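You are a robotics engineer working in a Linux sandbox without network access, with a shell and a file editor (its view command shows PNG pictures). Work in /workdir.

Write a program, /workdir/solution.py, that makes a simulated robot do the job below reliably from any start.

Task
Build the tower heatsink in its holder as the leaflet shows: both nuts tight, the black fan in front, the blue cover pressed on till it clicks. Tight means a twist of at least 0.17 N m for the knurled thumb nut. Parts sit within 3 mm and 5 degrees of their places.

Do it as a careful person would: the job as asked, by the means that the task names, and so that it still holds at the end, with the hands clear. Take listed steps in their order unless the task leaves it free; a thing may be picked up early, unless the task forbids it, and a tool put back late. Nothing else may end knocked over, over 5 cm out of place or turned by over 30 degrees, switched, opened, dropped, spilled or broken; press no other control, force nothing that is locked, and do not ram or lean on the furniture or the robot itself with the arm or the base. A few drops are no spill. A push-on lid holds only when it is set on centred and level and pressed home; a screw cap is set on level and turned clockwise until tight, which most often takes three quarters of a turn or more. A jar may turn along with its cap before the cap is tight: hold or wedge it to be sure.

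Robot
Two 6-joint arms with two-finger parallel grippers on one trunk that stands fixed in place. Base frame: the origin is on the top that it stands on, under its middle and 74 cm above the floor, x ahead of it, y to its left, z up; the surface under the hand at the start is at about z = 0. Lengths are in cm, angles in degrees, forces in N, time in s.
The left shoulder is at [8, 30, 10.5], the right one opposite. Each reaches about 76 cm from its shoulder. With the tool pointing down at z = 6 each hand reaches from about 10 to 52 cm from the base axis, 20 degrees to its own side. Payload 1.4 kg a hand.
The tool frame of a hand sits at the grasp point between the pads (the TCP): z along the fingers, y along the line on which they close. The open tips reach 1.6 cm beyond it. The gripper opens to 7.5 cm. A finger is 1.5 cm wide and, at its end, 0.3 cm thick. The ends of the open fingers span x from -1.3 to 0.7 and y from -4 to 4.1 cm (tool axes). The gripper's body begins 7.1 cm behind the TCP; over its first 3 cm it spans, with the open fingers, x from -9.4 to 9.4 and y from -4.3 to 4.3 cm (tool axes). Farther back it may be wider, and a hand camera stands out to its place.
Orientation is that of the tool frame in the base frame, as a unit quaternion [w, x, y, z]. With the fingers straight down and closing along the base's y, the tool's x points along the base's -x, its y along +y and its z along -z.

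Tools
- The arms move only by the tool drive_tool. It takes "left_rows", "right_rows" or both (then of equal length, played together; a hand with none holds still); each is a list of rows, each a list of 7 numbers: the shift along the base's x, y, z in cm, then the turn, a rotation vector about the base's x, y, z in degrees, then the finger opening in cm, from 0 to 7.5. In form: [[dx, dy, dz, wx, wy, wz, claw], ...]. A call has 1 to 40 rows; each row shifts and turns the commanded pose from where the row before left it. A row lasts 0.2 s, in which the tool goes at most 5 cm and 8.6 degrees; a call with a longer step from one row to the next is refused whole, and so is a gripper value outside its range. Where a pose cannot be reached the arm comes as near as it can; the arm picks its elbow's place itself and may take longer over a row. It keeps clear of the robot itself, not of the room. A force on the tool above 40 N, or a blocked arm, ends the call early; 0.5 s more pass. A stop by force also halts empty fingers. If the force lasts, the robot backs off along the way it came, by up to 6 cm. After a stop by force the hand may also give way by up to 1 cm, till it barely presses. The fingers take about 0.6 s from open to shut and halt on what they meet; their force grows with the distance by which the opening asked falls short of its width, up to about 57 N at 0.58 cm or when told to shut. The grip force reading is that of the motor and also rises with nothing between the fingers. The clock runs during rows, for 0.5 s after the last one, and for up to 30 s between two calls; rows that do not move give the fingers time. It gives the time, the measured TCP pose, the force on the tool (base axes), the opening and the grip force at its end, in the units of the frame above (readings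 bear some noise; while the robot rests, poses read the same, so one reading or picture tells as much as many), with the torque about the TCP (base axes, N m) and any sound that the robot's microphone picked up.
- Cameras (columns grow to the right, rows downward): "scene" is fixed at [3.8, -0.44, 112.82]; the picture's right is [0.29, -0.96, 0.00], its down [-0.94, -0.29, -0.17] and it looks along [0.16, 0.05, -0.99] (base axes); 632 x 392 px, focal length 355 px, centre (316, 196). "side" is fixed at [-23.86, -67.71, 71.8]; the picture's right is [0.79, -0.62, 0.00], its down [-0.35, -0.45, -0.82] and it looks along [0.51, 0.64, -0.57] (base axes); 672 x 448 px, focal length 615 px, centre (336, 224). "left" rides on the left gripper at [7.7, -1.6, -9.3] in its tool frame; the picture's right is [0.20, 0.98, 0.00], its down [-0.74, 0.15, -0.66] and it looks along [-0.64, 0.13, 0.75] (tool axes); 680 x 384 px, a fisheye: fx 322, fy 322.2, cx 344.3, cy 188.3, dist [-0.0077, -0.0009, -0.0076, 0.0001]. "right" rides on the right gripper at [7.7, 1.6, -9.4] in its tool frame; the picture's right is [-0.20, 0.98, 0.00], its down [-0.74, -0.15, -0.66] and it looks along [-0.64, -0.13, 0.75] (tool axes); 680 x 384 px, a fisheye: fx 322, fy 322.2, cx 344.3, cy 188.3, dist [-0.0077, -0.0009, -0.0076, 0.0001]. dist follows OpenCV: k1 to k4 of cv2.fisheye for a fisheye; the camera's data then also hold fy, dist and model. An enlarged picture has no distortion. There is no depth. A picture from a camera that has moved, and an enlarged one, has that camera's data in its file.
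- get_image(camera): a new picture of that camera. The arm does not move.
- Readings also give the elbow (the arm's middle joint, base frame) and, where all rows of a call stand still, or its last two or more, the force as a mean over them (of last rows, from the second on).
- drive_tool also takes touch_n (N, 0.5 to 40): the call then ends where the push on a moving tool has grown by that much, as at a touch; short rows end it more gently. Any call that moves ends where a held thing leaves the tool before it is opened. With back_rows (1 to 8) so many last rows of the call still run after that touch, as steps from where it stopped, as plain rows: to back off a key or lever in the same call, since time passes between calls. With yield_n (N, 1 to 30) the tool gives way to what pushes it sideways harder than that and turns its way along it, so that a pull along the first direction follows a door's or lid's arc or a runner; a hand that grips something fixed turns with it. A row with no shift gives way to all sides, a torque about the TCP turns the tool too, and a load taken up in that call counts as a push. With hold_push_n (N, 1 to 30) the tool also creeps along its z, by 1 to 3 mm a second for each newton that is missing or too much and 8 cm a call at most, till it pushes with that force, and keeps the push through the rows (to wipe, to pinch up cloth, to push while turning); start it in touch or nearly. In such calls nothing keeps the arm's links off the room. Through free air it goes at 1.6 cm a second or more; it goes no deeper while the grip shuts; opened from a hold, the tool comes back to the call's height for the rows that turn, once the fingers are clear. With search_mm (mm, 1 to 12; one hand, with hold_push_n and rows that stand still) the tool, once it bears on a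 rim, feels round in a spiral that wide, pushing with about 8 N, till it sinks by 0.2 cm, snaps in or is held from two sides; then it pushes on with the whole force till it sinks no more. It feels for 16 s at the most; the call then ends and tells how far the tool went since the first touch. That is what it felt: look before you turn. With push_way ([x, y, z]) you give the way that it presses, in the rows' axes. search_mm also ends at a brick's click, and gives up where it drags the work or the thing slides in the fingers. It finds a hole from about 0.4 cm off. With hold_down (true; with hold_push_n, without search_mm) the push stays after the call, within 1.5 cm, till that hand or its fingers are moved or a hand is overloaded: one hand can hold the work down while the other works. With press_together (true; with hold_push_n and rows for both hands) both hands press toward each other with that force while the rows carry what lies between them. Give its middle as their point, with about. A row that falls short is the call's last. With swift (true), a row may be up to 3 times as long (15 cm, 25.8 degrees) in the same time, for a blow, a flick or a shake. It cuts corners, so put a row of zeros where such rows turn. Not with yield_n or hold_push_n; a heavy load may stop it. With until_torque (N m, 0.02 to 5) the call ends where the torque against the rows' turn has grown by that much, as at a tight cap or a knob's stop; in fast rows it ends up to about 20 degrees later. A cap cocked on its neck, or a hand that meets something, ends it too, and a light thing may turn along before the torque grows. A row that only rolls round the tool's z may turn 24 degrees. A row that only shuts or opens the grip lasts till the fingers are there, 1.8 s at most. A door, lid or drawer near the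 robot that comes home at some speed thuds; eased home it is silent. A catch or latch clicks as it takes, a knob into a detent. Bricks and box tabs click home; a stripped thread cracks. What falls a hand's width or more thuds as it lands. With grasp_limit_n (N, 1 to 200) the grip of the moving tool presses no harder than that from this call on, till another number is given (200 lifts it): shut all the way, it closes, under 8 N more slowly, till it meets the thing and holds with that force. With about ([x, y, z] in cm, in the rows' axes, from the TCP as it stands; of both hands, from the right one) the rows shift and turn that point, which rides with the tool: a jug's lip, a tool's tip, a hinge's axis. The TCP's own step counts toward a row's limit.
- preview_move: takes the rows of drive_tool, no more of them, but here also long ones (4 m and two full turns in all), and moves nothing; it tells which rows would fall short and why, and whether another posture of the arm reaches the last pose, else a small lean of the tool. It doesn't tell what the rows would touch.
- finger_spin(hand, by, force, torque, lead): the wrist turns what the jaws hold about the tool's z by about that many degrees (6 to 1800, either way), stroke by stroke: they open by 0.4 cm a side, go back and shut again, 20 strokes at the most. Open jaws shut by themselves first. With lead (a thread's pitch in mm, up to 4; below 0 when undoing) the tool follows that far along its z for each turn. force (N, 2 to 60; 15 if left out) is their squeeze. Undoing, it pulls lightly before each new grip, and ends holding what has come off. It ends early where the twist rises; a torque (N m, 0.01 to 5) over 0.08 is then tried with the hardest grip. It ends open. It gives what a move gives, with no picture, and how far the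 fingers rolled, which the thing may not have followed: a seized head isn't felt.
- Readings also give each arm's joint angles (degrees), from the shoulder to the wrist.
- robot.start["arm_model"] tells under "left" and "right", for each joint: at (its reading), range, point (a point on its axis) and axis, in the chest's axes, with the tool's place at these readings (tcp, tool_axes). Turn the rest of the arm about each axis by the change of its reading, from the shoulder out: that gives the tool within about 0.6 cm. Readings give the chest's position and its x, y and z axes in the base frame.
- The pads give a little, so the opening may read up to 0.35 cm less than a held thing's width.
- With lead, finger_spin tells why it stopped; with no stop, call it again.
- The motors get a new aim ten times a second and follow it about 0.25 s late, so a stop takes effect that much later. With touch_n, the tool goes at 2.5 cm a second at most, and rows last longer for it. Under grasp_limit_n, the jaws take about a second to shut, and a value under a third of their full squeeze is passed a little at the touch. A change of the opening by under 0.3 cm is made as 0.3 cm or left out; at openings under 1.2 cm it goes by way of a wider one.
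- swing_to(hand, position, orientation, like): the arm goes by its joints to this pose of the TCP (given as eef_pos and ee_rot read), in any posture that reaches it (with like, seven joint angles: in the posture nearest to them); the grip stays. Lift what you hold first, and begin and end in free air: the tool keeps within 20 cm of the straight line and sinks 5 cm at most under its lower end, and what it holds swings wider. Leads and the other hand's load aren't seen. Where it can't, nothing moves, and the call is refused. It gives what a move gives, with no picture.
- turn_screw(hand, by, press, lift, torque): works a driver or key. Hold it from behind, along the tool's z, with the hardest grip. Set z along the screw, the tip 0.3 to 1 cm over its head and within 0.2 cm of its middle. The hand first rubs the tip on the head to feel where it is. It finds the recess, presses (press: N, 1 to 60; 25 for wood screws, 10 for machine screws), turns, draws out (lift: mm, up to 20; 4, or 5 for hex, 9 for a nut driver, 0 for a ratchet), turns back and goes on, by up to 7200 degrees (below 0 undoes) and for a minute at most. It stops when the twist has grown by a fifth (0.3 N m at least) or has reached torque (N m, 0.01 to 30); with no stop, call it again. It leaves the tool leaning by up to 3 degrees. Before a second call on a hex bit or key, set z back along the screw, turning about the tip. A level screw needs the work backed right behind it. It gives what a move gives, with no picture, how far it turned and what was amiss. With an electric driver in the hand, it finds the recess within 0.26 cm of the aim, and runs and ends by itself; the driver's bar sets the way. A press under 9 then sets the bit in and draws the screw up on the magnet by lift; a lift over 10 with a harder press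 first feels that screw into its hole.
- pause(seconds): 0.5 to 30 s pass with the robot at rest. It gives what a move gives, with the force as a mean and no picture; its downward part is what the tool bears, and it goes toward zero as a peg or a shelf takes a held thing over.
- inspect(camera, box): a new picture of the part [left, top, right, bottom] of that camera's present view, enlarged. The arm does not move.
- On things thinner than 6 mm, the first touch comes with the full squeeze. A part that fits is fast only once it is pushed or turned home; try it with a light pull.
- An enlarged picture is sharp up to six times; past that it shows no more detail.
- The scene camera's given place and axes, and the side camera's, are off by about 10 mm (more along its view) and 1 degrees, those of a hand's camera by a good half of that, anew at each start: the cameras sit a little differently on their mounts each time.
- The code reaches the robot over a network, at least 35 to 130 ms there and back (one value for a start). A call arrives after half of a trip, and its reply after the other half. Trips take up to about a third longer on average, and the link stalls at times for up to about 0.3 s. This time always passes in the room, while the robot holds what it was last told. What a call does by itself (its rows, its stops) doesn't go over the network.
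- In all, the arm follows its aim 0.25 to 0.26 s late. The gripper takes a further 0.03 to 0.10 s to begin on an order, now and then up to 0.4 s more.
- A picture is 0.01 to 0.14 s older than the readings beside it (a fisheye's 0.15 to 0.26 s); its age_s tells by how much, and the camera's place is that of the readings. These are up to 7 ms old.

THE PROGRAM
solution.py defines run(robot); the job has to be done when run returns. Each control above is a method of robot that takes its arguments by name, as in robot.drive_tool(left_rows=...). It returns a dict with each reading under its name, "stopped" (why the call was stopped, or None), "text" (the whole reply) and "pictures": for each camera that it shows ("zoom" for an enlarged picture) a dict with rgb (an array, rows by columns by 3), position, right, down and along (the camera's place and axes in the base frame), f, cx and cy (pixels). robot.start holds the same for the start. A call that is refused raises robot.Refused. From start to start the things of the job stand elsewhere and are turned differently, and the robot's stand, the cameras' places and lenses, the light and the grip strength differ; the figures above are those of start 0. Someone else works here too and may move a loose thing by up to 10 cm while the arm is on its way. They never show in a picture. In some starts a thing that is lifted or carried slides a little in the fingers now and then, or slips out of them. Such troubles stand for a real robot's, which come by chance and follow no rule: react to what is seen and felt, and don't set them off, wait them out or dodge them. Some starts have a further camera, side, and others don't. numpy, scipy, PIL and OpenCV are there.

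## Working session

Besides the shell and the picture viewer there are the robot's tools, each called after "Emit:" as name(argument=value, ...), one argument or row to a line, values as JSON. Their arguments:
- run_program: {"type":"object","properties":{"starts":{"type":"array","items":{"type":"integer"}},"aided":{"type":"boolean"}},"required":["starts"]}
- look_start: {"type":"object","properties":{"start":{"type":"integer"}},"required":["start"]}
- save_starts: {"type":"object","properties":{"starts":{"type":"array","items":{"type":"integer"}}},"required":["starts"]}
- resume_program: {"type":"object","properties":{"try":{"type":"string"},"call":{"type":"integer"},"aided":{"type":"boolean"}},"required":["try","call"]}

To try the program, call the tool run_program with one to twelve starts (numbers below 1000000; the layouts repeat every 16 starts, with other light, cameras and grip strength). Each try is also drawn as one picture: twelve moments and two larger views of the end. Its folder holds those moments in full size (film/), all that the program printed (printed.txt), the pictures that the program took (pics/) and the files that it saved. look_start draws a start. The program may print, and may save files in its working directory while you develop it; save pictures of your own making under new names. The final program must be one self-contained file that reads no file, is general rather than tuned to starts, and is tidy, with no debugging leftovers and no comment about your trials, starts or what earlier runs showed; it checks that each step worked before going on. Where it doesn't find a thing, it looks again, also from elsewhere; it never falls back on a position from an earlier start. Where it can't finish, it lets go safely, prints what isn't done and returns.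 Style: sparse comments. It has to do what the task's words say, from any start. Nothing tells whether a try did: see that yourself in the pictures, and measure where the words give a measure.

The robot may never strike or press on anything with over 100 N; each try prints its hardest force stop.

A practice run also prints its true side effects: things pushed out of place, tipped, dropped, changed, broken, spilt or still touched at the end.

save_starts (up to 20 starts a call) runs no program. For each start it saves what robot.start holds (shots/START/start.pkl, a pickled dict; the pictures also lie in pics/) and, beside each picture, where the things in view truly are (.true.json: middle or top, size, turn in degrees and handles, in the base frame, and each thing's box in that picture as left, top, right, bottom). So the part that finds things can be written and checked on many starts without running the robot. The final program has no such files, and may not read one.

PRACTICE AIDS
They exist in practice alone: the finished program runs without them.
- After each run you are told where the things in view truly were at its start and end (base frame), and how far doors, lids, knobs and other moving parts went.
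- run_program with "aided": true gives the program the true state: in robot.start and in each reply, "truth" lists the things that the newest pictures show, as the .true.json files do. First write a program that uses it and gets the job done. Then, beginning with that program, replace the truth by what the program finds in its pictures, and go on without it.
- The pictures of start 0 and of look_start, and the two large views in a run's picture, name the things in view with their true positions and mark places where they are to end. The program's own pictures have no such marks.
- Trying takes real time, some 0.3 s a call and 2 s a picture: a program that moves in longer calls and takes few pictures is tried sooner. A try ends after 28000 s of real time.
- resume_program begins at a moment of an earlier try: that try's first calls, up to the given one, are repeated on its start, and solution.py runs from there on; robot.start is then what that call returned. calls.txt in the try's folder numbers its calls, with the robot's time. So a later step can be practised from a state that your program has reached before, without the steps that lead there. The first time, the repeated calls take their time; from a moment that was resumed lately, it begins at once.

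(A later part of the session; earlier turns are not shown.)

```bash
cd /workdir; cat src/i_hands.py
```

```text
# ---------------------------------------------------------------- taking and setting down

FIRM, SLID = (0.12, 0.07, 0.12, 0.6, 0.8, 0.7), (0.3, 0.12, 0.3, 2, 5, 2)
# How far a part may move in its place.
PLAY = {"base": (0.04, 0.04, 0.01, 0.1, 0.1, 0.6), "pipe": (0.03, 0.03, 0.02, 0.5, 0.8, 0.4),
        "bar": (0.06, 0.06, 0.02, 0.3, 0.2, 0.8), "nut": (0.06, 0.06, 0.05, 1, 1, 1),
        "pack": (0.08, 0.08, 0.04, 0.3, 0.3, 0.7), "black fan": (0.1, 0.1, 0.05, 0.5, 0.5, 1),
        "white fan": (0.1, 0.1, 0.05, 0.5, 0.5, 1), "cover": (0.1, 0.1, 0.1, 1, 1, 1)}


class Grasp:
    """Where the finger tips go in a part's frame, how wide the part is there, and how the fingers come to it."""

    def __init__(self, tips, yaw, pitch, width, opening, come, merit=1.0):
        T = tool_at((0, 0, 0), yaw, pitch)
        corners = carry(T, [(FINGER[0, k], 0, TIP) for k in (1, 2)])
        self.T = pose(tips - np.r_[corners[:, :2].mean(0), corners[:, 2].min()]) @ T
        self.before = pose(come) @ self.T
        self.width, self.opening, self.merit = width, opening, merit
        self.yaw, self.pitch = yaw, pitch  # dev
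        self.span, self.shut, self.sort = (0, 0), self, (yaw, pitch // 20)

    def moved(self, T):
        other = copy.copy(self)
        other.T, other.before = T @ self.T, T @ self.before
        return other

    def askew(self, angle):
        """This grasp with the hand turned against the part, which comes into line as the fingers shut."""
        other = self.moved(swivelled(np.eye(4), self.T[:3, 3], angle * Z))
        other.opening, other.merit = min(self.opening + 0.05 * abs(angle), OPEN), self.merit * (0.7 - 0.01 * abs(angle))
        return other


def leaning(tips, yaw, pitches, width, opening, come, merit=1.0):
    """Grasps that differ in pitch; the first is the best."""
    return [Grasp(tips, yaw, pitch, width, opening, come, merit - 0.005 * abs(pitch - pitches[0])) for pitch in pitches]


def any_lean(tips, yaw, width, opening, height, merit=1.0):
    return leaning(tips, yaw, (20, *range(-20, 20, 5), *range(25, 51, 5)), width, opening, height * Z, merit)


def shifted(tips, way, *details):
    """Grasps at the middle of two faces, and less good ones to both sides of it."""
    return [g for k in (0, -1, 1) for g in any_lean(np.add(tips, k * way), *details, 1 - 0.3 * abs(k))]


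CARRYING = {
    "base": shifted((0, 0, 0.2), 1.5 * X, 0, 3.58, 5.4, 2.5) + any_lean((0, 0, 0.5), 90, 5.2, 5.9, 3.4, 0.8),
    "bar": shifted((0, 0, 0.2), 3 * X, 0, 2.8, 4.6, 2.6) + any_lean((0, 0, 0.95), 90, 4.4, 6, 2, 0.7),
    "nut": any_lean((0, 0, 0.35), 0, 2 * NUT_R, 3.8, 2.2),
    "pack": shifted((0, 0, 0.3), 2 * Y, 90, 5.2, 7, 2.7),
    "cover": shifted((0, 0, 0.2), 1.8 * Y, 90, 4.8, 6.6, 2.3),
}
CARRYING["black fan"] = CARRYING["white fan"] = [
    g for yaw in (90, -90) for g in shifted((-0.6, 0, 5.6), 1.8 * Y, yaw, 2.51, 4.4, 3.5)]
ASKEW = {name: [g.askew(side * angle) for g in grasps for side in SIDES for angle in (10, 20, 30, 40)
                if g.width / np.cos(np.radians(angle)) + 3 * np.tan(np.radians(angle)) < 7.2]
         for name, grasps in CARRYING.items() if name != "nut"}


def when_lying(turn, tips, yaw, width, opening, pitches=range(-40, 51, 5)):
    """Grasps from above for a part that lies turned; the tips' place is given in the part's frame."""
    grasps = [Grasp((0, 0, 0), yaw + back, pitch, width, opening, Z).moved(pose(tips, np.negative(turn)))
              for back in (0, 180) for pitch in pitches]
    for grasp in grasps:
        grasp.before, grasp.shut = grasp.T @ pose(-2.5 * Z), grasp
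    return grasps


def from_below(grasp, slant):
    """A grasp for a fan on its rails: one finger slides under its edge at a slant, the other one comes down on it."""
    under = grasp.T[:3, 3] + TIP * grasp.T[:3, 2] + grasp.opening / 2 * X
    other = grasp.moved(pose((1.3 - under[0]) * X) @ swivelled(np.eye(4), under, slant * np.cross(grasp.T[:3, 2], X)))
    other.before, other.merit = pose(-3 * grasp.T[:3, 2]) @ other.T, 1.2 - 0.01 * slant
    return other


FAN_ENDS = [g for turn, z in (((0, 0, 0), 6.7), (ON_HEAD, 1.3))
            for g in when_lying(turn, (-0.55, 0, z), 90, 2.51, 4.4, range(-30, 31, 15))]
RIGHTING = {
    "base": when_lying(ON_SIDE, (0.75, 0.3, 0.55), 0, 1.1, 2.6, (-15, 0, 15)),
    "pipe": when_lying(ON_BACK, (PIPE_R, 0, 4), 0, 2 * (LEG_Y + PIPE_R), OPEN),
    "bar": when_lying(ON_SIDE, (0, -0.2, 0.9), 0, 1.8, 3.4) + when_lying(ON_HEAD, (3.3, 0, 1.2), 0, 2.8, 4.6),
    "nut": when_lying(ON_SIDE, (0, -0.3, 0.62), 0, NUT_H, 2.8, (0,))
    + when_lying(ON_HEAD, (0, 0, 1.05), 0, 2 * NUT_R, 3.8),
    "pack": when_lying(ON_SIDE, (0, 2.2, 1), 90, 5.2, 7) + when_lying(ON_BACK, (-1, 0, 1), 90, PACK_H, 3.6),
    "cover": when_lying(ON_SIDE, (0, 1.8, 0.7), 90, 4.8, 6.6) + when_lying(ON_BACK, (-0.8, 0, 0.7), 90, 1.4, 3)
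    + when_lying(ON_HEAD, (0, 2.4, 1.15), 90, 4.8, 6.6),
}
RIGHTING["black fan"] = RIGHTING["white fan"] = [
    *(g for side in SIDES for g in when_lying(ON_FRONT, (0.9, side * 4.19, 5.5), 0, 0.58, 2)),
    *FAN_ENDS, *(from_below(g, slant) for g in FAN_ENDS for slant in (20, 30))]
LIFT = {name: 5 if name == "pipe" else 3.5 for name in PLAY}


def turns_of(body):
    period = KINDS[body.name].period
    return [flat(0, 0, 0, yaw) for yaw in np.arange(0, 360, 18 if period == 1 else period or 360)]


def headroom(T, opening):
    """How high the lowest point of a hand is at each of these poses."""
    balls = hand_balls(round(opening, 1), 0)
    return (carry(T, balls[:, :3])[..., 2] - balls[:, 3]).min(-1)


def releases(body, rest, grasp):
    """Poses in which a part can be let go so that it comes to this rest, each with its pose after that."""
    found = []
    for T in rest.rest @ turns_of(body):
        lean, corners = unit((T @ grasp.T)[:3, 2] * [1, 1, 0]), carry(T, body.shape.corners)
        balance = np.degrees(np.arctan2((corners @ lean).max(), corners[:, 2].max() / 2))
        for angle in np.arange(0, max(balance - 20, 1), 5):
            tilted = pose(turn=angle * np.cross(Z, lean)) @ T
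            part, hand = carry(tilted, body.shape.corners)[:, 2].min(), headroom(tilted @ grasp.T, grasp.opening) + 0.05
            if hand - 0.01 * angle > part - 0.03 * angle:
                found.append((angle, raised(tilted, -min(part, hand - 0.01 * angle)), T))
    found.sort(key=lambda f: f[0])
    return [f[1:] for f in found if f[0] in (found[0][0], 15 * (found[0][0] > 0) + found[0][0])][:2]


class Hands(Bench):
    def from_stand(self, arm, q, opening):
        P, radii = arm.balls(q, opening)
        return self.stand.gaps(P[:, :-2], radii[:-2]).min(1)

    def allowed(self, arm, grasp, place):
        q = arm.solve([place @ grasp.T, place @ grasp.before])[0]
        return all(arm.allows(posture, grasp.opening) for posture in q[self.from_stand(arm, q, grasp.opening) < 1.3])

    def freedom(self, arm, body, places, grasps):
        """For each place of a body and each grasp: above 0 where the arm can come to it and lift it."""
        T, before = (np.reshape([[place @ getattr(g, key) for g in grasps] for place in places], (-1, 4, 4))
                     for key in ("T", "before"))
        q, free = np.zeros((len(T), 6)), np.zeros(len(T))
        openings = np.tile([g.opening for g in grasps], len(places))
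        for opening in set(openings):
            ok = openings == opening
            free[ok] = headroom(T[ok], opening) > -0.1
            for poses in (T, before, raised(T, LIFT[body.name])):
                ok &= free > 0
                if ok.any():
                    q[ok], room = arm.solve(poses[ok], None if poses is T else q[ok])
                    free[ok] = np.minimum(free[ok], (room - ROOM) / 12)
                ok &= free > 0
                if ok.any():
                    clear = arm.clearance(q[ok], opening, [body, self.top, self.stand], other=False) - 0.25
                    near = self.from_stand(arm, q[ok], opening)
                    free[ok] = np.min([free[ok], clear, np.maximum(near - 0.25, 0.05 * (near + 2.4))], 0)
        return np.maximum(free.reshape(len(places), -1), 0) * [g.merit for g in grasps]

    def options(self, arm, body, grasps):
        """Ways to take a body where it stands, as (freedom, arm, grasp, pose of the body); the best first."""
        places = [body.T @ turn for turn in turns_of(body)]
        free = self.freedom(arm, body, places, grasps) * [0.6 ** body.tried.count((arm, g.sort)) for g in grasps]
        return sorted(((free[i, k], arm, grasps[k], places[i]) for i, k in np.argwhere(free)), key=lambda o: -o[0])

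    def spots(self, body, rest, away):
        """Free places on the table that lie at least so far away from the holder, the handier ones first."""
        P = lattice((14, 44), (-42, 30), 0.3, 23)
        P = P[(norm(P - self.holder.T[:3, 3]) > away) & (norm((P - body.middle())[:, :2]) > 2.5)]
        size = norm(carry(rest, body.shape.frame)[:, :2]).max()
        room = np.min([b.shape.distance(carry(inv(b.T), P), 12) for b in self.obstacles()
                       if b not in (body, self.top)], 0) - size
        order = np.argsort(norm(P - (24, -2, 0)) - 4 * np.minimum(room, 4))
        return P[order][room[order] > 1.2] * [1, 1, 0]

    def best_spot(self, body, carrier, grasp, release, rest, arm, grasps, away):
        """Where a carrier can best leave a body for the arm to take it, with the merit of that place."""
        best, turns = (0, None), turns_of(body)[::3 if body.name == "nut" else 1]
        spots = self.spots(body, rest, away)[:96]
        for k in range(0, len(spots), 8):
            places = np.array([flat(*p, yaw) for p in spots[k:k + 8] for yaw in range(0, 360, 30)])
            free = self.freedom(carrier, body, places @ release, [grasp])[:, 0] / grasp.merit
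            places, free = places[free > 0], free[free > 0]
            if len(places):
                then = np.max([self.freedom(arm, body, places @ rest @ turn, grasps).max(1) for turn in turns], 0)
                merit = np.minimum(then, free + 0.2) + free / (20 + k / 8)
                best = max(best, (merit.max(), places[merit.argmax()]), key=lambda b: b[0])
            if best[0] > 0.6:
                break
        return best

    def relay(self, body, arm, grasps, away=0):
        """Moves a body to where the arm can take it with one of the grasps, or at least to a handier place or rest."""
        rests, upright = RESTS[body.name], body.kind is KINDS[body.name]
        choice = CARRYING.get(body.name, grasps) if upright else RIGHTING[body.name]
        ways = [o for a in self.arms for o in self.options(a, body, choice)]
        if upright and max([o[0] for o in ways], default=0) < 0.3:
            ways += [o for a in self.arms for o in self.options(a, body, ASKEW.get(body.name, choice))]
        ways.sort(key=lambda o: -o[0])
        for k, rest in enumerate(rests[:1 if upright else rests.index(body.kind) + 1]):
            onward = [g for g in RIGHTING[body.name] if any(releases(body, r, g.shut) for r in rests[:k])]
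            tried, plans = set(), []
            for free, carrier, grasp, place in ways:
                if len(tried) >= 5 or (carrier, grasp.sort) in tried or not self.allowed(carrier, grasp, place):
                    continue
                for release, T in releases(body, rest, grasp.shut):
                    tried.add((carrier, grasp.sort))
                    taker = (carrier, onward) if onward else (arm, grasps)
                    merit, spot = self.best_spot(body, carrier, grasp.shut, release, T, *taker, away)
                    plans += [(merit * free, carrier, grasp, place, spot @ release, spot @ T)] if merit else []
                if plans and max(p[0] for p in plans) > 0.4 * free:
                    break
            if plans:
                merit, carrier, grasp, place, release, T = max(plans, key=lambda p: p[0])
                note('relay', body.name, carrier.side, merit, k, release[:3, 3], turn_of(release), grasp is grasp.shut, grasp.yaw, grasp.pitch)
                if self.pick(carrier, body, grasp, place):
                    body.kind, body.home = rest, (release, T)
                    self.set_down(carrier, release, T)
                    if not upright:
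                        self.examine(body)
                return
        raise Trouble(f"no hand can take the {body.name}")

    def set_down(self, arm, release, T):
        """Lets the held body go at one pose, from which it comes to rest at the other."""
        level = np.allclose(release, T, atol=0.01)
        arm.go(raised(release, 2.5) @ inv(arm.grip), 0.3)
        self.lower(arm, release, beyond=1.0 * level, within=0.8)
        body = self.let_go(arm)
        self.add(body.name, body).expect(nudge(T, gap(body.T, release) * [1, 1, 0, 0, 0, 1]), SEEN_FROM_AFAR)
        if level:
            self.study(arm, body)

    def fetch(self, body, arm, grasps):
        for _ in range(12):
            ways = self.options(arm, body, grasps) if body.kind is KINDS[body.name] or body.name == "pipe" else []
            way = next((way for way in ways if self.allowed(*way[1:])), None)
            if not way or len(body.tried) % 4 >= 2 and body.name != "pipe":
                self.relay(body, arm, grasps)
            elif self.pick(arm, body, *way[2:]):
                return
        raise Lost(f"the {body.name} can't be taken")

    def back_off(self, arm, T):
        """A pose behind T from which the camera has a wider view of what the hand would hold at T."""
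        back = -(T @ arm.mount)[:3, 2]
        poses = np.array([pose(a * back + b * Z) @ T for a, b in ((7, 3), (5, 4), (3, 5), (2, 3), (0, 3), (0, 0))])
        q, room = arm.solve(poses)
        return poses[np.minimum(np.minimum(arm.clearance(q), room - ROOM), 2).argmax()]

    def pick(self, arm, body, grasp, place):
        """Tells whether the body hangs in the fingers."""
        body.expect(place, body.doubt)
        body.tried.append((arm, grasp.sort))
        self.park(arm.other)
        arm.go(self.back_off(arm, place @ grasp.before), 1)
        arm.jaws(grasp.opening)
        for step in range(4):
            place = body.T
            if step:
                arm.go(place @ grasp.before, 0.2)
            if not self.study(arm, body):
                if step:
                    arm.go(self.back_off(arm, place @ grasp.before), 1)
                if not (step and self.study(arm, body)):
                    self.find_again(body)
                return False
            if self.freedom(arm, body, [body.T], [grasp]).max() == 0:
                return False
            if step and norm(gap(body.T, place)[:3]) < 0.5:
                break
        if not self.take(arm, body, grasp):
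            return False
        self.things.remove(body)
        body.home = body.T, body.T
        arm.line(raised(body.T @ grasp.T, LIFT[body.name]), 0.8)
        self.check_grip(arm, arm.look())
        if body.kind is RESTS[body.name][0] and grasp is grasp.shut and norm(gap(arm.grip, inv(grasp.T))[:3]) > 0.6:
            self.set_down(arm, *body.home)
        return arm.held is body

    def take(self, arm, body, grasp):
        T = body.T @ grasp.T
        arm.settle(body.T @ grasp.before, 0.15)
        arm.line(T, 0.5, touch_n=12)
        arm.settle(T, 0.2, 2)
        note('grasp miss', gap(T, arm.T))
        arm.jaws(0)
        note('width', arm.opening, grasp.width)
        if not max(grasp.width - 0.6, 0.2) < arm.opening < grasp.width + (0.25 if grasp is grasp.shut else 1.6):
            arm.jaws(grasp.opening)
            arm.line(body.T @ grasp.before)
            return False
        arm.held, arm.grasp, arm.grip = body, grasp.shut, inv(grasp.shut.T) @ grasp.T @ inv(arm.T) @ body.T
        arm.grip[1, 3] = inv(grasp.shut.T)[1, 3]
        arm.first_grip = arm.grip
        return True

    def check_grip(self, arm, views):
        """Measures how the held body sits in the fingers."""
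        body, camera, others = arm.held, views[0].camera, self.around(arm.held)
        tool = camera.T @ inv(arm.mount)
        doubt, camera.doubt = camera.doubt, None
        body.expect(tool @ arm.first_grip, spread(FIRM, tool) * (4 if body.name == "pipe" else 1))
        fit(views, [body], 0.2, others)
        firm, arm.grip = agreement(views, body, others), inv(tool) @ body.T
        body.expect(raised(tool @ arm.first_grip, -0.3), spread(SLID, tool) + spread((0, 0, 0.7, 0, 0, 0)))
        slid = fit_widely(views, body, body, others)
        note('grip', body.name, firm, gap(arm.grip, arm.first_grip), slid, gap(inv(tool) @ body.T, arm.first_grip))
        if slid > max(firm + 0.08, 0.3):
            note('SLID')
            arm.grip = arm.first_grip = inv(tool) @ body.T
        camera.doubt, body.T = doubt, tool @ arm.grip
        snap('grip', views, [body], others)
        for view in views:
            view.screens = [*view.screens[:1], (body.shape, inv(camera.T) @ body.T)]

    def sight(self, arm, focus):
        views = arm.look()
        arm.zoom(views, focus)
        self.check_grip(arm, views)
        self.fix(arm, views)

    def bring_watcher(self, arm, target):
        found = [self.viewpoints(arm.other, target, far, range(-45, 46, 15), range(0, 61, 10)) for far in (21, 25)]
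        T, q = (np.concatenate(part) for part in zip(*found))
        if not len(q):
            raise Trouble(f"the {arm.other.side} camera finds no place to watch from")
        aim = (T @ arm.other.mount)[:, :3, 2]
        best = norm(aim - unit([0.6, -1, -0.35])).argmin()
        note('watchers', len(q), aim[best])
        arm.other.jaws(OPEN)
        arm.other.swing(q[best])

    def watch(self, arm, focus):
        """Measures with the other hand's camera where the held body is."""
        views, body = arm.other.look(), arm.held
        arm.other.zoom(views, focus)
        camera = views[0].camera
        for view in views:
            view.screens = [*view.screens, (make_fingers(round(arm.opening, 1)), inv(camera.T) @ arm.T)]
        body.expect(arm.load, spread((0.25, 0.25, 0.25, 1, 1, 1)))
        self.things.append(body)
        self.fix(arm.other, views)
        self.things.remove(body)
        doubt, camera.doubt = camera.doubt, None
        fit_widely(views[1:], body, body, self.built)
        camera.doubt = doubt
        fit(views, [*self.built, body], 0.1, self.things)
        note('watch', agreement(views, body, self.built), gap(body.T, body.prior), np.sqrt(np.diag(body.rest)))
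        snap('watch', views, [*self.built, body])
        arm.grip = inv(arm.T) @ body.T

    def align(self, arm, goal, height, focus, within=0.1):
        """Brings the held body over its goal, by sight; goal gives a pose by the newest measures."""
        for _ in range(3):
            arm.settle(raised(goal(), height) @ inv(arm.grip), within, 3)
            self.sight(arm, focus)
            miss = gap(raised(goal(), height), arm.load)
            note('align', miss, truly(self, arm.held))
            if max(norm(miss[:2]), norm(miss[3:]) / 8) < within + 0.15:
                break

    def feed(self, arm, goal, mouth, focus):
        """Feels the held body past the rim that it meets at the height mouth over its goal."""
        for _ in range(4):
            self.align(arm, goal, mouth + 0.5, focus)
            T, shift = goal(), np.array([0, 0, mouth - 0.5])
            arm.alight(raised(T, mouth + 0.2), 0.08)
            for k in range(9):
                arm.line(pose(shift) @ T @ inv(arm.grip), 0.15)
                miss = gap(arm.load, T)
                note('feed', shift, miss - [0, 0, mouth, 0, 0, 0], arm.force)
                if miss[2] < mouth - 0.22:
                    return
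                shift[:2] = np.clip(shift[:2] + 0.07 * spiral(k) - miss[:2], -0.6, 0.6)
            arm.line(raised(T, mouth + 0.5) @ inv(arm.grip), 0.3)
        raise Trouble(f"the {arm.held.name} doesn't go in")

    def lower(self, arm, T, force=8, beyond=0.4, within=0.3):
        """Lowers the held body till it bears on its place."""
        aim = T
        for k in range(9):
            arm.line(raised(aim, -beyond) @ inv(arm.grip), 0.3, touch_n=force + k)
            miss = gap(arm.load, T)
            note('lower', miss, arm.force)
            if miss[2] < within + 0.2 * max(k - 4, 0):
                return
            aim = pose((*spiral(k) * 0.11, 0)) @ T
            arm.line(raised(aim, miss[2] + 0.3) @ inv(arm.grip), 0.3)
            self.check_grip(arm, arm.look())
            arm.settle(raised(aim, gap(arm.load, T)[2]) @ inv(arm.grip), 0.07, 2)
        raise Trouble(f"the {arm.held.name} sticks on its way down")

    def let_go(self, arm):
        body, grasp = arm.held, arm.grasp
        body.expect(arm.load)
        arm.held = None
        arm.jaws(grasp.opening)
        arm.line(body.T @ grasp.before @ inv(grasp.T) @ inv(body.T) @ arm.T, 0.8)
        return body

    def seated(self, arm, body, T):
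        """Looks whether a part that was let go in the holder is in its place; else it is left as it was seen."""
        views = arm.look()
        body.expect(T, spread((0.2, 0.2, 0.3, 2, 2, 2)))
        arm.zoom(views, body.corners())
        fit(views, [*self.built, body], 0.3, self.things)
        near, close = agreement(views, body, self.built), body.T
        views[0].camera.doubt = None
        body.expect(raised(T, 0.4), spread((0.35, 0.35, 0.7, 5, 5, 4)))
        body.score = fit_widely(views, body, body, self.built)
        if body.score < near + 0.06:
            body.score, body.T = near, close
        miss = gap(body.T, T)
        note('seated', body.name, near, body.score, miss, truly(self, body))
        snap('seated', views, [*self.built, body])
        least = 0.45 if body.name == "pipe" else 0.33
        return body.score > least and norm(miss[:2]) < 0.36 and abs(miss[2]) < 0.27 and norm(miss[3:]) < 5
```

```bash
cd /workdir; cat src/j_steps.py
```

```text
# ---------------------------------------------------------------- the steps of the leaflet

BAR_Z, NUT_Z, THREAD_START, STUD_TOP, PIPE_TOP, LEAD = 2.2, 3.0, 3.45, PLATE + STUD_H, PLATE + 0.5 + PIPE_H, 0.08
PACKS_TOP, COVER_H, SNUG, TIGHT = COMB_TOP + 4 * PACK_H, 1.4, 0.14, 0.27
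PIPE_PLACES, HOVER = (PITCH, 0, -PITCH), PIPE_TOP + 1.1
BUILDING = {
    "base": leaning((0, 0, 0.5), -90, (25, 20), 5.2, 5.9, 3.4 * Z),
    "pipe": leaning((0.6, 0, 5), 0, (45, 40, 50), 2 * (LEG_Y + PIPE_R), OPEN, -3 * X)
    + [Grasp((PIPE_R - 0.54 * np.cos(np.radians(pitch)), 0, 6), 0, pitch, 2 * (LEG_Y + PIPE_R), OPEN, -3 * X, 0.3)
       for pitch in (50, 55, 60)],
    "bar": leaning((3.9, 0, 0.2), 0, (0,), 2.8, 4.6, 2.6 * Z),
    "pack": leaning((0, -0.8, 0.9), 90, (25, 30, 35), 5.2, 7, 2.2 * Z),
    "black fan": leaning((-0.6, 0.7, 6.5), 90, (45, 40, 50, 55), 2.51, 4.4, 3.5 * Z),
    "white fan": leaning((-0.6, -0.7, 6.5), -90, (50, 40, 45, 55), 2.51, 4.4, 3.5 * Z),
    "cover": leaning((0, 0.4, 0.35), 90, (30, 35, 25), 4.8, 6.6, 2.2 * Z),
}


class Job(Hands):
    def place(self, x, z, yaw=0.0):
        return self.holder.T @ flat(x, 0, z, yaw)

    def region(self, x, y, z):
        return carry(self.holder.T, lattice(x, y, z, 2))

    def over(self, name, x, z, yaw=0.0):
        """A place that is reckoned from where a built part was last seen."""
        T = [b for b in self.built[1:] if b.name == name][-1].T
        return flat(*T[:2, 3], 0, yaw_of(T)) @ flat(x, 0, z, yaw)

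    def on_pipes(self, z):
        """The middle of the pipes' tips, at a height."""
        tips = np.array([carry(b.T, (0, 0, PIPE_H)) - x * self.holder.T[:3, 0]
                         for b, x in zip([b for b in self.built[1:] if b.name == "pipe"], PIPE_PLACES)])
        return flat(*(tips.min(0) + tips.max(0))[:2] / 2, z, yaw_of(self.holder.T))

    def next_one(self, name):
        if not self.named(name):
            return self.find(name)
        if name == "pipe":
            return min(self.named(name), key=lambda b: b.T[0, 3])
        return min(self.named(name), key=lambda b: norm(b.T[:2, 3] - self.holder.T[:2, 3]))

    def make_room(self, arm, tools):
        """Moves fans away that stand where the hand has to work."""
        balls = arm.balls(arm.solve(tools)[0], 5.0)
        for fan in self.named("black fan") + self.named("white fan"):
            for _ in range(3):
                if fan.gaps(*balls).min() < 0.8:
                    self.relay(fan, self.right, BUILDING[fan.name], away=22)

    def install(self, name, arm, insert, seat, height, grasps=None):
        """Fetches a part and has insert bring it down to its seat from that height, as often as it takes."""
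        grasps, body, reason = grasps or BUILDING[name], self.next_one(name), "it doesn't sit in its place"
        rooms = [arm.solve([raised(seat, z) @ g.T for z in (0, height)])[1].min() for g in grasps]
        grasps = [g for g, room in zip(grasps, rooms) if room >= min(max(rooms), 7) or name == "nut"]
        for _ in range(8):
            try:
                for hand in self.arms:
                    if hand.held and (hand is not arm or hand.grasp not in grasps):
                        self.set_down(hand, *hand.held.home)
                if body in self.things:
                    if seat[2, 3] < COMB_TOP:
                        self.make_room(arm, [seat @ flat(0, 0, z, yaw) @ g.T for g in grasps for z in (0, height)
                                             for yaw in np.linspace(*g.span, 6)])
                    self.fetch(body, arm, grasps)
                    keep(self, 'held%d' % len(self.built))
                if arm.held:
                    insert(arm, seat)
                    self.let_go(arm)
                if self.confirm(arm, body, seat):
                    body.expect(seat, spread(PLAY[name]))
                    self.built.append(body)
                    return
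            except Trouble as trouble:
                note('TROUBLE', trouble)
                reason = trouble
                if isinstance(trouble, Dropped):
                    self.after_slip(seat)
        raise Lost(reason)

    def after_slip(self, seat):
        (arm,) = [a for a in self.arms if a.held]
        body = self.let_go(arm)
        note('slipped at', body.T[:3, 3])
        if not self.in_line(body.T, seat, 4):
            self.add(body.name, body)
            if body.name == "pipe" and self.in_line(body.T, body.home[1]):
                body.expect(body.home[1], SEEN_FROM_AFAR)
            else:
                self.find_again(body)

    def confirm(self, arm, body, seat):
        """Tells whether a part that was let go is in its seat; if not, it is taken or looked for again."""
        if "fan" in body.name and self.seated(arm.other, body, seat):
            return True
        for again in (False, True):
            if again:
                arm.go(self.back_off(arm, seat @ arm.grasp.before), 1)
            if self.seated(arm, body, seat):
                return True
        unseen = body.score < 0.35
        if unseen:
            body.expect(seat)
        if body.name == "nut":
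            body.expect(flat(*body.T[:3, 3], yaw_of(self.holder.T) + np.mean(arm.grasp.span)))
        arm.go(body.T @ arm.grasp.before)
        if not self.take(arm, body, arm.grasp):
            self.find_again(self.add(body.name, body))
        elif unseen and body.name != "nut":
            self.lower(arm, seat)
            self.let_go(arm)
            return True
        return False

    @staticmethod
    def in_line(A, B, within=2):
        return norm(A[:2, 3] - B[:2, 3]) < within

    def hover(self, arm, T):
        if self.in_line(arm.load, T) and arm.load[2, 3] < T[2, 3] + 1:
            arm.line(T @ inv(arm.grip), 0.4)
        else:
            arm.go(T @ inv(arm.grip), 0.3)

    def put(self, arm, goal, mouth, focus):
        self.hover(arm, raised(goal(), mouth + 1.1))
        self.feed(arm, goal, mouth, focus)

    def set_base(self, arm, T):
        focus = self.region((-6, 6), (-3, 3), (1, 4))
        self.hover(arm, raised(T, 5.2))
        self.align(arm, lambda: T, 5.2, focus, 0.2)
        self.feed(arm, lambda: T, 0.42, focus)
        self.lower(arm, T)

    def set_pipe(self, arm, T):
        self.put(arm, lambda: T, COMB_TOP - PLATE - 0.8, self.region((-2, 2), (-4, 4), (2, 9)))
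        self.lower(arm, T)

    def set_bar(self, arm, T):
        if not self.in_line(arm.load, T) or arm.load[2, 3] > PIPE_TOP:
            # The wrist can't hold the bar level above the pipes, so its front end leads.
            for lean in range(17, 30, 3):
                top = T @ pose((3.9, 0, 12.6 + 0.16 * lean), (0, -lean, 0)) @ pose((-3.9, 0, 0))
                if arm.solve(top @ inv(arm.grip))[1][0] > 6:
                    break
            self.hover(arm, top)
            self.align(arm, lambda: top, 0, self.region((-5.5, 5.5), (-3, 3), (12, 15)), 0.2)
        arm.line(raised(T, 4) @ inv(arm.grip), touch_n=12)
        self.feed(arm, lambda: self.over("base", 0, BAR_Z), STUD_TOP - BAR_Z, self.region((-5.5, 5.5), (-2, 2), (2, 5)))
        self.lower(arm, T)

    def stroke_span(self, arm, stud, grasp):
        """The longest span of yaws through which the hand can turn a nut on a stud."""
        yaws, free = np.arange(-60, 190, 2.0), True
        for z in (0, 1.8):
            q, room = arm.solve([stud @ flat(0, 0, z, yaw) @ grasp.T for yaw in yaws])
            spare = [b for b in self.built + self.things if b.name in ("base", "bar", "black fan", "white fan")]
            free &= (room > 1.5) & (arm.clearance(q, 3.0, spare, other=False) > 0.25)
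        runs = np.flatnonzero(np.diff(np.r_[0, free, 0])).reshape(-1, 2) - [0, 1]
        return max(yaws[runs], key=np.ptp, default=np.zeros(2))

    def install_nut(self, x, pitches):
        grasps, stud = leaning((0, 0, 0.38), 0, pitches, 2 * NUT_R, 3.4, 2.2 * Z), self.place(x, NUT_Z)
        for grasp in grasps:
            grasp.span = self.stroke_span(self.right, stud, grasp)
        note('spans', *[g.span for g in grasps])
        widest = max(np.ptp(g.span) for g in grasps)
        if widest < 16:
            raise Lost("the hand has no room to turn the nut")
        self.install("nut", self.right, self.set_nut, stud, 1.2, [g for g in grasps if np.ptp(g.span) > 0.8 * widest])

    def set_nut(self, arm, T):
        x, (low, high) = (inv(self.holder.T) @ T)[0, 3], arm.grasp.span
        turned, slides, rows, idle = 0, 0, int((high - low) / 7.5) + 1, [0.05]

        def start():
            return self.over("bar", x, THREAD_START, high - 4)

        def stroke(yaws):
            z = max(THREAD_START - LEAD * turned / 360, NUT_Z)
            return arm.solve([self.over("bar", x, z, yaw) @ inv(arm.grip) for yaw in yaws], arm.q)[0]

        def yaw_now():
            return wrap(yaw_of(inv(self.holder.T) @ arm.load) - high) + high

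        def new_grip():
            back = stroke(np.linspace(yaw_now(), high, rows + 1)[1:])
            arm.follow(np.vstack([arm.aim, back]), [3.0] * (rows + 1))
            arm.aim = arm.aim + 0.25 * (arm.q - arm.aim)
            return back[[-1, -1]], [3.0, 0.0]

        if not self.in_line(arm.load, T, 0.6) or arm.load[2, 3] > THREAD_START + 0.15:
            self.put(arm, start, STUD_TOP - THREAD_START, self.region((x - 1.5, x + 1.5), (-1.5, 1.5), (3, 5.5)))
            arm.line(raised(start(), -0.1) @ inv(arm.grip), 0.15)
        snug = arm.follow(stroke(np.linspace(yaw_now(), low, 2 * rows + 1)[1:]), until_torque=SNUG)
        arm.grip = arm.first_grip = inv(arm.grasp.T)
        while turned < 3600:
            q, claws = new_grip()
            if snug:
                arm.follow(q, claws)
                peak = 0
                for yaw in np.arange(high - 3, low - 1, -3):
                    arm.follow(stroke([yaw]))
                    peak = max(peak, arm.torque[2] - np.median(idle))
                    note('tighten', turned, yaw, yaw_now(), arm.torque, np.median(idle), arm.opening, truly(self, arm.held)[:40])
                    if peak > TIGHT and turned > 1500:
                        return
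                # At the limit of their grip the fingers slide round the nut.
                snug, slides = peak > SNUG, slides + 1 if peak > 0.7 * TIGHT else 0
                if slides >= 3:
                    return
            else:
                q = np.vstack([q, stroke(np.linspace(high, low, rows + 1)[1:])])
                snug = arm.follow(q, claws + [0.0] * rows, until_torque=SNUG) or arm.torque[2] > np.median(idle) + SNUG
                idle += [] if snug else [arm.torque[2]]
                note('stroke', turned, yaw_now(), arm.torque, arm.force, arm.opening, truly(self, arm.held)[:40])
            turned += high - low
        self.let_go(arm)
        raise Lost("the nut doesn't get tight")

    def set_pack(self, arm, T):
        focus = self.region((-3, 3), (-4.2, 4.2), (11, 16.5))
        self.put(arm, lambda: self.on_pipes(T[2, 3]), PIPE_TOP - T[2, 3], focus)
        self.lower(arm, T)

    def set_fan(self, arm, T):
        side = np.sign((inv(self.holder.T) @ T)[0, 3])
        focus = self.region((side, side * 5.2), (-4.5, 4.5), (11, 21))

        def at(out, y, z, tilt=0.0):
            T = self.over("pack", 0, PACKS_TOP) @ pose((side * (FAN_X + out), y, z), (-tilt, 0, 0))
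            return T @ flat(0, 0, 0, 90 + 90 * side)

        def move(*where, pace=0.15):
            arm.line(at(*where) @ inv(arm.grip), pace)
            note('hook', gap(arm.load, at(0, 0, 0)), arm.force, arm.torque)
            return gap(arm.load, at(0, 0, 0))

        def hook():
            """One rail dips beside the packs and slides along them into its groove; then the other one follows."""
            move(0.25, 0.25, 1.1, 4, pace=0.4)
            self.watch(arm, focus)
            arm.alight(at(0.25, 0.25, 0.6, 4))
            move(0.25, 0.25, -0.08, 4)
            for out in np.arange(0.1, -0.55, -0.1):
                if move(out, -0.48, -0.15, 4)[1] < -0.24:
                    break
            return move(0.7 * out, -0.42, -0.7, 3)[2] < -0.48

        aside = np.zeros(3)
        if not (self.in_line(arm.load, T, 0.7) and arm.load[2, 3] < PACKS_TOP - 1):
            self.hover(arm, at(0, 0, 1.8))
            self.check_grip(arm, arm.look())
            self.bring_watcher(arm, self.place(side * 2, 15)[:3, 3])
            if not any(hook() for _ in range(4)):
                raise Trouble(f"the {arm.held.name} doesn't go into its grooves")
            aside = side * 0.12 * X + 0.6 * gap(arm.load, at(0, 0, 0))[1] * Y
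            arm.line(pose(aside) @ at(0, 0, -1.5) @ inv(arm.grip), 0.2)
        self.lower(arm, pose(aside) @ at(0, 0, -6.35), beyond=0, within=0.17)

    def set_cover(self, arm, T):
        focus, arm.snapped = self.region((-3, 3), (-4.2, 4.2), (11, 16)), False
        self.put(arm, lambda: self.on_pipes(PACKS_TOP), PIPE_TOP - PACKS_TOP, focus)
        arm.line(self.on_pipes(T[2, 3]) @ inv(arm.grip), 0.15)

    def press_cover(self):
        arm = self.right
        T = self.on_pipes(PACKS_TOP) @ Grasp((0, 0, COVER_H), 45, 18, 0, 0, Z).T
        arm.go(raised(T, 3), 0.5)
        arm.jaws(0)
        for _ in range(3):
            arm.settle(raised(T, 0.7))
            for depth in np.arange(-0.3, 4, 0.3):
                if arm.line(raised(T, -depth), 0.15) or arm.snapped:
                    break
                note('press', depth, gap(arm.T, T), arm.force)
            arm.line(raised(T, 3), 0.5)
            if arm.snapped:
                return
        raise Lost("the cover doesn't click")

    def prepare(self):
        self.stand_back()
        self.survey()
        note([(b.name, b.T[:2, 3], round(yaw_of(b.T))) for b in self.things + self.built])
        for arm in self.arms:
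            self.park(arm.other)
            self.calibrate(arm)
        for name in LOOSE:
            while len(self.named(name)) < KINDS[name].count:
                self.find(name)

    def steps(self):
        left, right, place = self.left, self.right, self.place
        yield "finding the parts", self.prepare
        yield "the base", lambda: self.install("base", left, self.set_base, place(0, PLATE), 5.2)
        for x in PIPE_PLACES:
            yield "the pipes", lambda x=x: self.install("pipe", left, self.set_pipe, place(x, PLATE + 0.5), 4.3)
        yield "the clamp bar", lambda: self.install("bar", right, self.set_bar, place(0, BAR_Z), 4)
        yield "the front nut", lambda: self.install_nut(-STUD_X, (-30, -25, -20))
        yield "the back nut", lambda: self.install_nut(STUD_X, (0, -3, -6, 3, 6))
        for z in np.arange(COMB_TOP, PACKS_TOP - 1, PACK_H):
            yield "the fin packs", lambda z=z: self.install("pack", right, self.set_pack, place(0, z), HOVER - z)
        yield "the white fan", lambda: self.install("white fan", right, self.set_fan, place(FAN_X, COMB_TOP, 180), 9.8)
        yield "the black fan", lambda: self.install("black fan", right, self.set_fan, place(-FAN_X, COMB_TOP), 9.8)
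        yield "the cover", lambda: self.install("cover", right, self.set_cover, place(0, PACKS_TOP + 0.15), 2)
        yield "pressing the cover on", self.press_cover

    def clear_away(self, arm):
        """Frees a hand and takes it away from the work."""
        if arm.held and not self.in_line(arm.load, self.holder.T, 6):
            self.set_down(arm, *arm.held.home)
        elif arm.held:
            arm.line(raised(arm.T, -arm.load[2, 3]), 0.3, touch_n=6)
            self.let_go(arm)
        self.park(arm)

    def build(self):
        steps = list(self.steps())
        for k, (_, step) in enumerate(steps):
            if k < getattr(self, 'first', 0): continue  # dev
            try:
                step()
            except (Lost, Trouble, self.robot.Refused) as reason:
                print(f"Stopped: {reason}. Not done:", ", ".join(dict.fromkeys(name for name, _ in steps[k:])))
                note('GAVE UP', reason)
                break
            self.first = k + 1  # dev
            keep(self, 'step%02d' % k)
        else:
            print("The heatsink is built.")
        for arm in self.arms[::-1]:
            try:
                self.clear_away(arm)
            except (Trouble, self.robot.Refused) as reason:
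                print(f"The {arm.side} hand isn't clear: {reason}")


def run(robot):
    SPY[0] = robot = Spy(robot)  # dev
    Job(robot).build()
```

```bash
cd /workdir; cat src/f_arm.py
```

```text
# ---------------------------------------------------------------- an arm

class Trouble(Exception):
    """A step can't go on as planned."""


class Dropped(Trouble):
    """The held part has left the fingers."""


class Lost(Exception):
    """There is no use in trying again."""


# How far an arm may be off its readings: joint zeros, sag, foot, tool, and a part that holds only nearby.
ERRORS = np.r_[2, 1.5, 1.5, 3, 3, 3, 0.7, 0.7, 0.7, 2.5, 2.5, 0.15, 0.5, 0.7, 1.5,
               0.1, 0.1, 0.1, 0.15, 0.15, 0.15, 0.06, 0.06, 0.06, 0.15, 0.15, 0.15]
NEARBY = slice(21, 27)
MOUNT = (0.45, 0.45, 0.9, 0.4, 0.4, 0.4)
JITTER = spread((0.03, 0.03, 0.03, 0.1, 0.1, 0.1))
OPEN, ROOM = 7.5, 3.0
FOLDED, SWEEP = np.array([-10, 100, 76]), np.array([1.5, 1.5, 1, 0.6, 0.5, 0.4])


class Arm:
    """Moves a hand in the room's frame, and learns from its camera how the readings differ from the truth."""

    def __init__(self, robot, side, obstacles):
        self.robot, self.side, self.obstacles = robot, side, obstacles
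        self.chain = Chain(robot.start, side)
        self.errors, self.doubt = np.zeros(len(ERRORS)), np.diag(ERRORS ** 2)
        self.claw, self.other, self.snapped = OPEN, None, False
        self.held = self.grasp = self.grip = self.first_grip = None
        self.take_in(robot.start)
        self.learnt_at = self.aim = self.q
        self.mount = inv(self.read) @ View(robot.start["pictures"][side]).told

    def take_in(self, reply):
        w, *v = reply[self.side + "_ee_rot"]
        self.read = pose(reply[self.side + "_eef_pos"], Rotation.from_quat([*v, w]).as_rotvec(degrees=True))
        self.q = self.chain.solve(self.read[None], np.array(reply[self.side + "_joint angles"])[JOINTS])[0][0]
        self.opening = reply[self.side + "_opening"]
        self.torque = np.array(reply[self.side + "_ft_torque"])
        self.force = np.array(reply.get(self.side + "_mean force", reply[self.side + "_wrist_force"]))  # dev

    # -------- the model

    def model(self, q):
        """True tool poses for motor angles, their slopes against the errors, and the joints' places."""
        T, points, axes = self.chain.forward(np.add(q, self.errors[:6]))
        n, tcp, R = len(T), T[:, None, :3, 3], T[:, :3, :3]
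        joints = np.concatenate([np.radians(np.cross(axes, tcp - points)), axes], 2).swapaxes(1, 2)
        weight = (np.cross(carry(T, [(-3, 0, -9)]) - points, -Z) * axes).sum(2) / [1, 30, 30, 15, 1, 1]
        foot, tool = np.tile(np.eye(6), (n, 1, 1)), np.zeros((n, 6, 6))
        foot[:, :3, 3:] = np.radians(np.cross(np.eye(3), tcp - points[:, :1])).swapaxes(1, 2)
        tool[:, :3, :3] = tool[:, 3:, 3:] = R
        slopes = np.concatenate([joints, (joints * weight[:, None])[:, :, 1:4], foot, tool,
                                 np.broadcast_to(np.eye(6), (n, 6, 6))], 2)
        return nudge(T, slopes[:, :, 6:] @ self.errors[6:]), slopes, points + self.errors[9:12]

    @property
    def T(self):
        return self.model(self.q)[0][0]

    @property
    def load(self):
        return self.T @ self.grip

    def solve(self, T, seed=None):
        """Motor angles for true poses, and the degrees they keep from their limits (below 0: out of reach)."""
        T = np.reshape(T, (-1, 4, 4))
        q = self.chain.guess(T) if seed is None else np.broadcast_to(seed, (len(T), 6))
        for _ in range(3):
            rest = self.model(q)[1][:, :, 6:] @ self.errors[6:]
            q, reached = self.chain.solve(nudge(T, -rest), q + self.errors[:6])
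            q = q - self.errors[:6]
        return q, np.where(reached, self.chain.room(q), -99)

    # -------- the camera

    def fit_mount(self):
        """Finds where the camera truly sits, from the fingers at two openings."""
        camera, shots = Body(None, self.mount, spread(MOUNT, self.mount)), []
        for opening in (OPEN, 2.5):
            self.jaws(opening)
            view = View(self.robot.get_image(camera=self.side)["pictures"][self.side], camera)
            shots.append(([view], Body(make_fingers(round(self.opening, 2)), np.eye(4))))
        self.jaws(OPEN)
        share = fit_widely(*shots[0], camera, reach=0.5)
        camera.expect(camera.T, camera.rest + spread((0.05, 0.05, 0.05, 0.1, 0.1, 0.1)))
        fit(*shots[1][:1], [shots[1][1]], 0.15)
        if min(share, agreement(*shots[1])) < 0.55:
            return False
        self.mount = camera.T
        return True

    def camera(self):
        fade = np.exp(-norm(self.q - self.learnt_at) / 40)
        self.learnt_at = self.q
        self.errors[NEARBY] *= fade
        self.doubt[NEARBY] *= fade
        self.doubt[:, NEARBY] *= fade
        self.doubt[NEARBY, NEARBY] += np.diag(ERRORS[NEARBY] ** 2) * (1 - fade ** 2)
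        (T,), (slopes,), _ = self.model(self.q)
        A = lever(T[:3, :3] @ self.mount[:3, 3])
        self.slopes = A @ slopes
        return Body(None, T @ self.mount, self.slopes @ self.doubt @ self.slopes.T + A @ JITTER @ A.T)

    def learn(self, camera):
        gain = self.doubt @ self.slopes.T @ np.linalg.inv(camera.doubt)
        self.errors += gain @ gap(camera.T, camera.prior)
        self.doubt -= gain @ (camera.doubt - camera.rest) @ gain.T

    def look(self):
        view = View(self.robot.get_image(camera=self.side)["pictures"][self.side])
        view.camera, view.screens = self.camera(), [(make_fingers(round(self.opening, 1)), inv(self.mount))]
        return [view]

    def zoom(self, views, points):
        """Adds an enlarged view of the points."""
        wide = views[0]
        u = np.clip(wide.project(points), 0, wide.size)
        half = np.clip(np.ptp(u, axis=0).max() / 2 + 12, 70, wide.size[1] / 2)
        middle = np.clip((u.min(0) + u.max(0)) / 2, half, wide.size - half)
        box = [int(v) for v in (*(middle - half), *(middle + half))]
        views.append(View(self.robot.inspect(camera=self.side, box=box)["pictures"]["zoom"], wide.camera))
        views[-1].screens = wide.screens

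    # -------- keeping clear

    def balls(self, q, opening=None):
        T, _, points = self.model(q)
        balls = hand_balls(round(self.opening if opening is None else opening, 1), round(self.mount[1, 3], 1))
        if self.held:
            balls = np.vstack([balls, carry(self.grip, self.held.shape.skin) @ np.eye(3, 4)])
        links = [points[:, k] + share * (points[:, k + 1] - points[:, k])
                 for k, shares in ((3, (1,)), (2, (1, 0.75, 0.5, 0.25)), (1, (1, 0.75, 0.5))) for share in shares]
        radii = np.r_[balls[:, 3], 4.5, 4.5, 5, 6, 6, 5, 5, 5]
        return np.concatenate([carry(T, balls[:, :3]), np.stack(links, 1)], 1), radii

    def outline(self):
        (T,), _, (points,) = self.model(self.q)
        shape = Shape(2.0)
        for a, b in itertools.pairwise([*points[1:4], points[5], carry(T, (-3, 0, -4))]):
            shape.rod(a, b, 3.5)
        along = unit(points[3] - points[2])
        shape.rod(points[2] - 4 * along, points[2] + 9 * along, 6)
        return shape.done()

    def clearance(self, q, opening=None, spare=(), other=True):
        """For each posture, the distance of the arm and its load from all else, up to 3 cm."""
        P, radii = self.balls(q, opening)
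        gaps = [norm(P[:, :-8] - P[:, k, None]) - radii[:-8] - radii[k] for k in (-3, -2, -1)]
        P, radii = P[:, :-2], radii[:-2]
        gaps += [body.gaps(P, radii) for body in self.obstacles() if body is not self.held and body not in spare]
        if other:
            (centres,), sizes = self.other.balls(self.other.q)
            keep = (sizes > 0) | (np.arange(len(sizes)) % 6 == 0)
            gaps += [norm(P - centre) - radii - size - 1 for centre, size in zip(centres[keep], sizes[keep])
                     if norm(P[:, 0] - centre).min() < 25 or size > 4]
        return np.minimum(np.min([g.min(1) for g in gaps], 0), 3)

    def allows(self, q, opening):
        """Asks the robot whether it would go to a posture; it refuses those that come too near to itself."""
        row = [*gap(self.chain.forward(q)[0][0], self.read).round(3).tolist(), float(opening)]
        return "no clear posture" not in self.robot.preview_move(**{self.side + "_rows": [row]})["text"]

    def between(self, a, b, pace):
        """Postures from a to b, at most pace cm and twice as many degrees apart."""
        steps = np.diff(self.chain.forward(np.linspace(a, b, 9))[0], axis=0)
        length = max(norm(steps[:, :3, 3]).max(), np.degrees(norm(steps[:, :3, :3]).max()) / 2)
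        return np.linspace(a, b, int(8 * length / pace) + 2)[1:]

    def way_out(self, q):
        """A posture near q that has more room, on a way that is no tighter than q itself."""
        T, start = self.model(q)[0][0], self.clearance(q)[0]
        if start > 1.8:
            return q
        ways = unit([-T[:3, 2], *(way for way in lattice((-1, 1), (-1, 1), (0, 2), 3) if way.any())])
        far, room = self.solve([pose(9 * way) @ T for way in ways], q)
        postures = np.linspace(q, np.where(room[:, None] > -99, far, q), 19, axis=1)
        clear = self.clearance(postures.reshape(-1, 6)).reshape(len(ways), -1)
        clear = np.minimum(clear, self.chain.room(postures) + start)
        dip = np.minimum(np.minimum.accumulate(clear, 1) - min(start, 1.0), 0)
        merit = np.minimum(clear, 2.3) + 6 * dip - 0.03 * np.arange(19)
        return postures.reshape(-1, 6)[merit.argmax()]

    def route(self, start, goal, margin=2.2):
        """Postures on a free way between two others; near its ends the way may be as tight as they are."""
        places, slack = self.model([start, goal])[0], self.clearance([start, goal])

        def blocked(q):
            away = np.stack([gap(self.model(q)[0], T) for T in places], 1)
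            need = 0.75 * slack - 0.1 + 0.1 * margin * (norm(away[..., :3]) + norm(away[..., 3:]) / 6)
            return (self.clearance(q) < np.minimum(need.min(1), margin)).any()

        def free(a, b):
            q = self.between(a, b, 1.2)
            return not any(blocked(q[k::4]) for k in range(min(len(q), 4)))

        def fold(q, share=1.0):
            return q + share * np.r_[0, FOLDED - q[1:4], 0, 0]

        def nearest(tree, q):
            return min(tree, key=lambda path: norm((path[-1] - q) * SWEEP))

        def straighten(path):
            k = next(k for k in range(len(path) - 1, 0, -1) if k == 1 or free(path[0], path[k]))
            return [path[k]] + (straighten(path[k:]) if k + 1 < len(path) else [])

        if free(start, goal):
            return [goal]
        for stop in (fold(q, k) for k in (0.1, 0.2, 0.4, 0.7) for q in ((start + goal) / 2, start, goal)):
            if free(stop, goal) and free(start, stop):
                return [stop, goal]
        trees, chance = ([[start]], [[goal]]), np.random.default_rng(0)
        for k, order in itertools.product(range(100), SIDES):
            here, there = trees[::order]
            target = fold(here[0][0], chance.random()) + chance.normal(size=6) * 20
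            path = nearest(here, target)
            aside = path[-1] + unit(target - path[-1]) * chance.uniform(5, 20) * (k > 0)
            for stop in (aside, fold(aside, 0.3), fold(aside)):
                if self.chain.room(stop) < min(ROOM, self.chain.room(path[-1])) or not free(path[-1], stop):
                    break
                path, rest = [*path, stop], nearest(there, stop)
                here.append(path)
                if free(stop, rest[-1]):
                    note('rrt', k, margin)
                    return straighten((path + rest[::-1])[::order])
        if margin > 0.7:
            return self.route(start, goal, margin / 1.8)
        raise Trouble(f"the {self.side} arm finds no free way")

    # -------- moving

    def drive(self, steps, claws=None, **options):
        """Plays steps of the commanded pose; tells why they were stopped, if they were."""
        parts = np.maximum(norm(steps[:, :3]) / 4.9, norm(steps[:, 3:]) / 8.5).astype(int) + 1
        rows = np.c_[steps / parts[:, None], np.broadcast_to(self.claw if claws is None else claws, len(steps))]
        rows = np.repeat(rows, parts, 0).tolist()
        for k in range(0, len(rows), 40):
            reply = self.robot.drive_tool(**{self.side + "_rows": rows[k:k + 40]}, **options)
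            self.claw = rows[k:k + 40][-1][6]
            self.snapped |= "snap" in str(reply.get("heard"))
            self.take_in(reply)
            if self.held and self.opening < max(self.grasp.width - 1, 0.12):
                self.aim = self.q
                raise Dropped(f"the {self.held.name} slipped out of the fingers")
            if reply["stopped"] or "out of reach" in reply["text"]:
                return reply["stopped"] or "out of reach"
        return None

    def follow(self, q, claws=None, **options):
        T = self.chain.forward(np.vstack([self.aim, q, q[-1], q[-1]]))[0]
        claws = None if claws is None else np.r_[claws, claws[-1], claws[-1]]
        stopped = self.drive(gap(T[1:], T[:-1]).round(6), claws, **options)
        self.aim = self.q if stopped else q[-1]
        return stopped

    def travel(self, stops):
        """Moves through postures, the slower the tighter it is."""
        q = np.vstack([self.between(a, b, 0.5) for a, b in zip([self.aim, *stops], stops)])
        clear = minimum_filter1d(self.clearance(q), 7)
        clock = np.cumsum(0.5 / np.clip(1.3 * clear, 0.6, 2.5 if self.held else 3.8))
        ticks = np.linspace(0, clock[-1], int(clock[-1]) + 2)[1:]
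        if self.follow(np.transpose([np.interp(ticks, clock, angles) for angles in q.T])):
            raise Trouble(f"the {self.side} arm met something on its way")
        if abs(self.aim - self.q).max() > 3:
            self.jaws(self.claw)

    def swing(self, goal):
        direct = self.between(self.q, goal, 0.5)
        if len(direct) < 30 and self.clearance(direct).min() > min(*self.clearance([self.q, goal]), 1.5) - 0.1:
            return self.travel([goal])
        leave, enter = self.way_out(self.q), self.way_out(goal)
        stops = [leave, *self.route(leave, enter)]
        if self.clearance(goal)[0] > 1.0:
            return self.travel([*stops, goal])
        self.travel(stops)
        self.settle(self.model(enter)[0][0], 0.2, 2)
        return self.travel([goal])

    def go(self, T, within=0.15):
        (q,), (room,) = self.solve(T)
        if room < -1:
            raise Trouble(f"the {self.side} arm can't reach its goal")
        self.swing(q)
        self.settle(T, within)
        if norm(gap(T, self.T)[:3]) > within + 0.7:
            self.aim = self.q
            raise Trouble(f"the {self.side} arm is held up")

    def line(self, T, pace=1.0, **options):
        now = self.model(self.aim)[0][0]
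        way = gap(T, now)
        count = int(max(norm(way[:3]), norm(way[3:]) / 3) / pace) + 1
        q, room = self.solve(nudge(now, np.linspace(0, way, count + 1)[1:]), self.q)
        if room.min() < -5:
            raise Trouble(f"the {self.side} arm can't reach its goal")
        return self.follow(q, **options)

    def settle(self, T, within=0.1, tries=5):
        """The arm comes to rest a little off its aim, by chance, so small misses are mended only in part."""
        if norm(gap(T, self.model(self.aim)[0][0])) > 0.03:
            self.line(T)
        before = np.inf
        for _ in range(tries):
            miss = gap(T, self.T) * [1, 1, 0.6, 0.12, 0.12, 0.12]
            size = max(norm(miss[:3]), norm(miss[3:]))
            if size < within or size > max(0.8 * before, 0.22):
                return
            before = size
            self.aim = self.aim + np.clip(2.5 * size, 0.4, 0.9) * (self.q - self.aim)
            self.line(T)

    def alight(self, T, within=0.1):
        """Brings the load to T from above; the joints' friction then stays as it is on the way further down."""
        before = np.inf
        for k in range(4):
            if k:
                self.aim = self.aim + 0.7 * (self.q - self.aim)
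            self.line(raised(T, 0.5) @ inv(self.grip), 0.3)
            self.line(T @ inv(self.grip), 0.2)
            size = norm(gap(T, self.load)[:3] * [1, 1, 0.6])
            if size < within or size > max(0.8 * before, 0.22):
                return
            before = size

    def jaws(self, opening, **options):
        self.drive(np.zeros((2, 6)), opening, **options)
```

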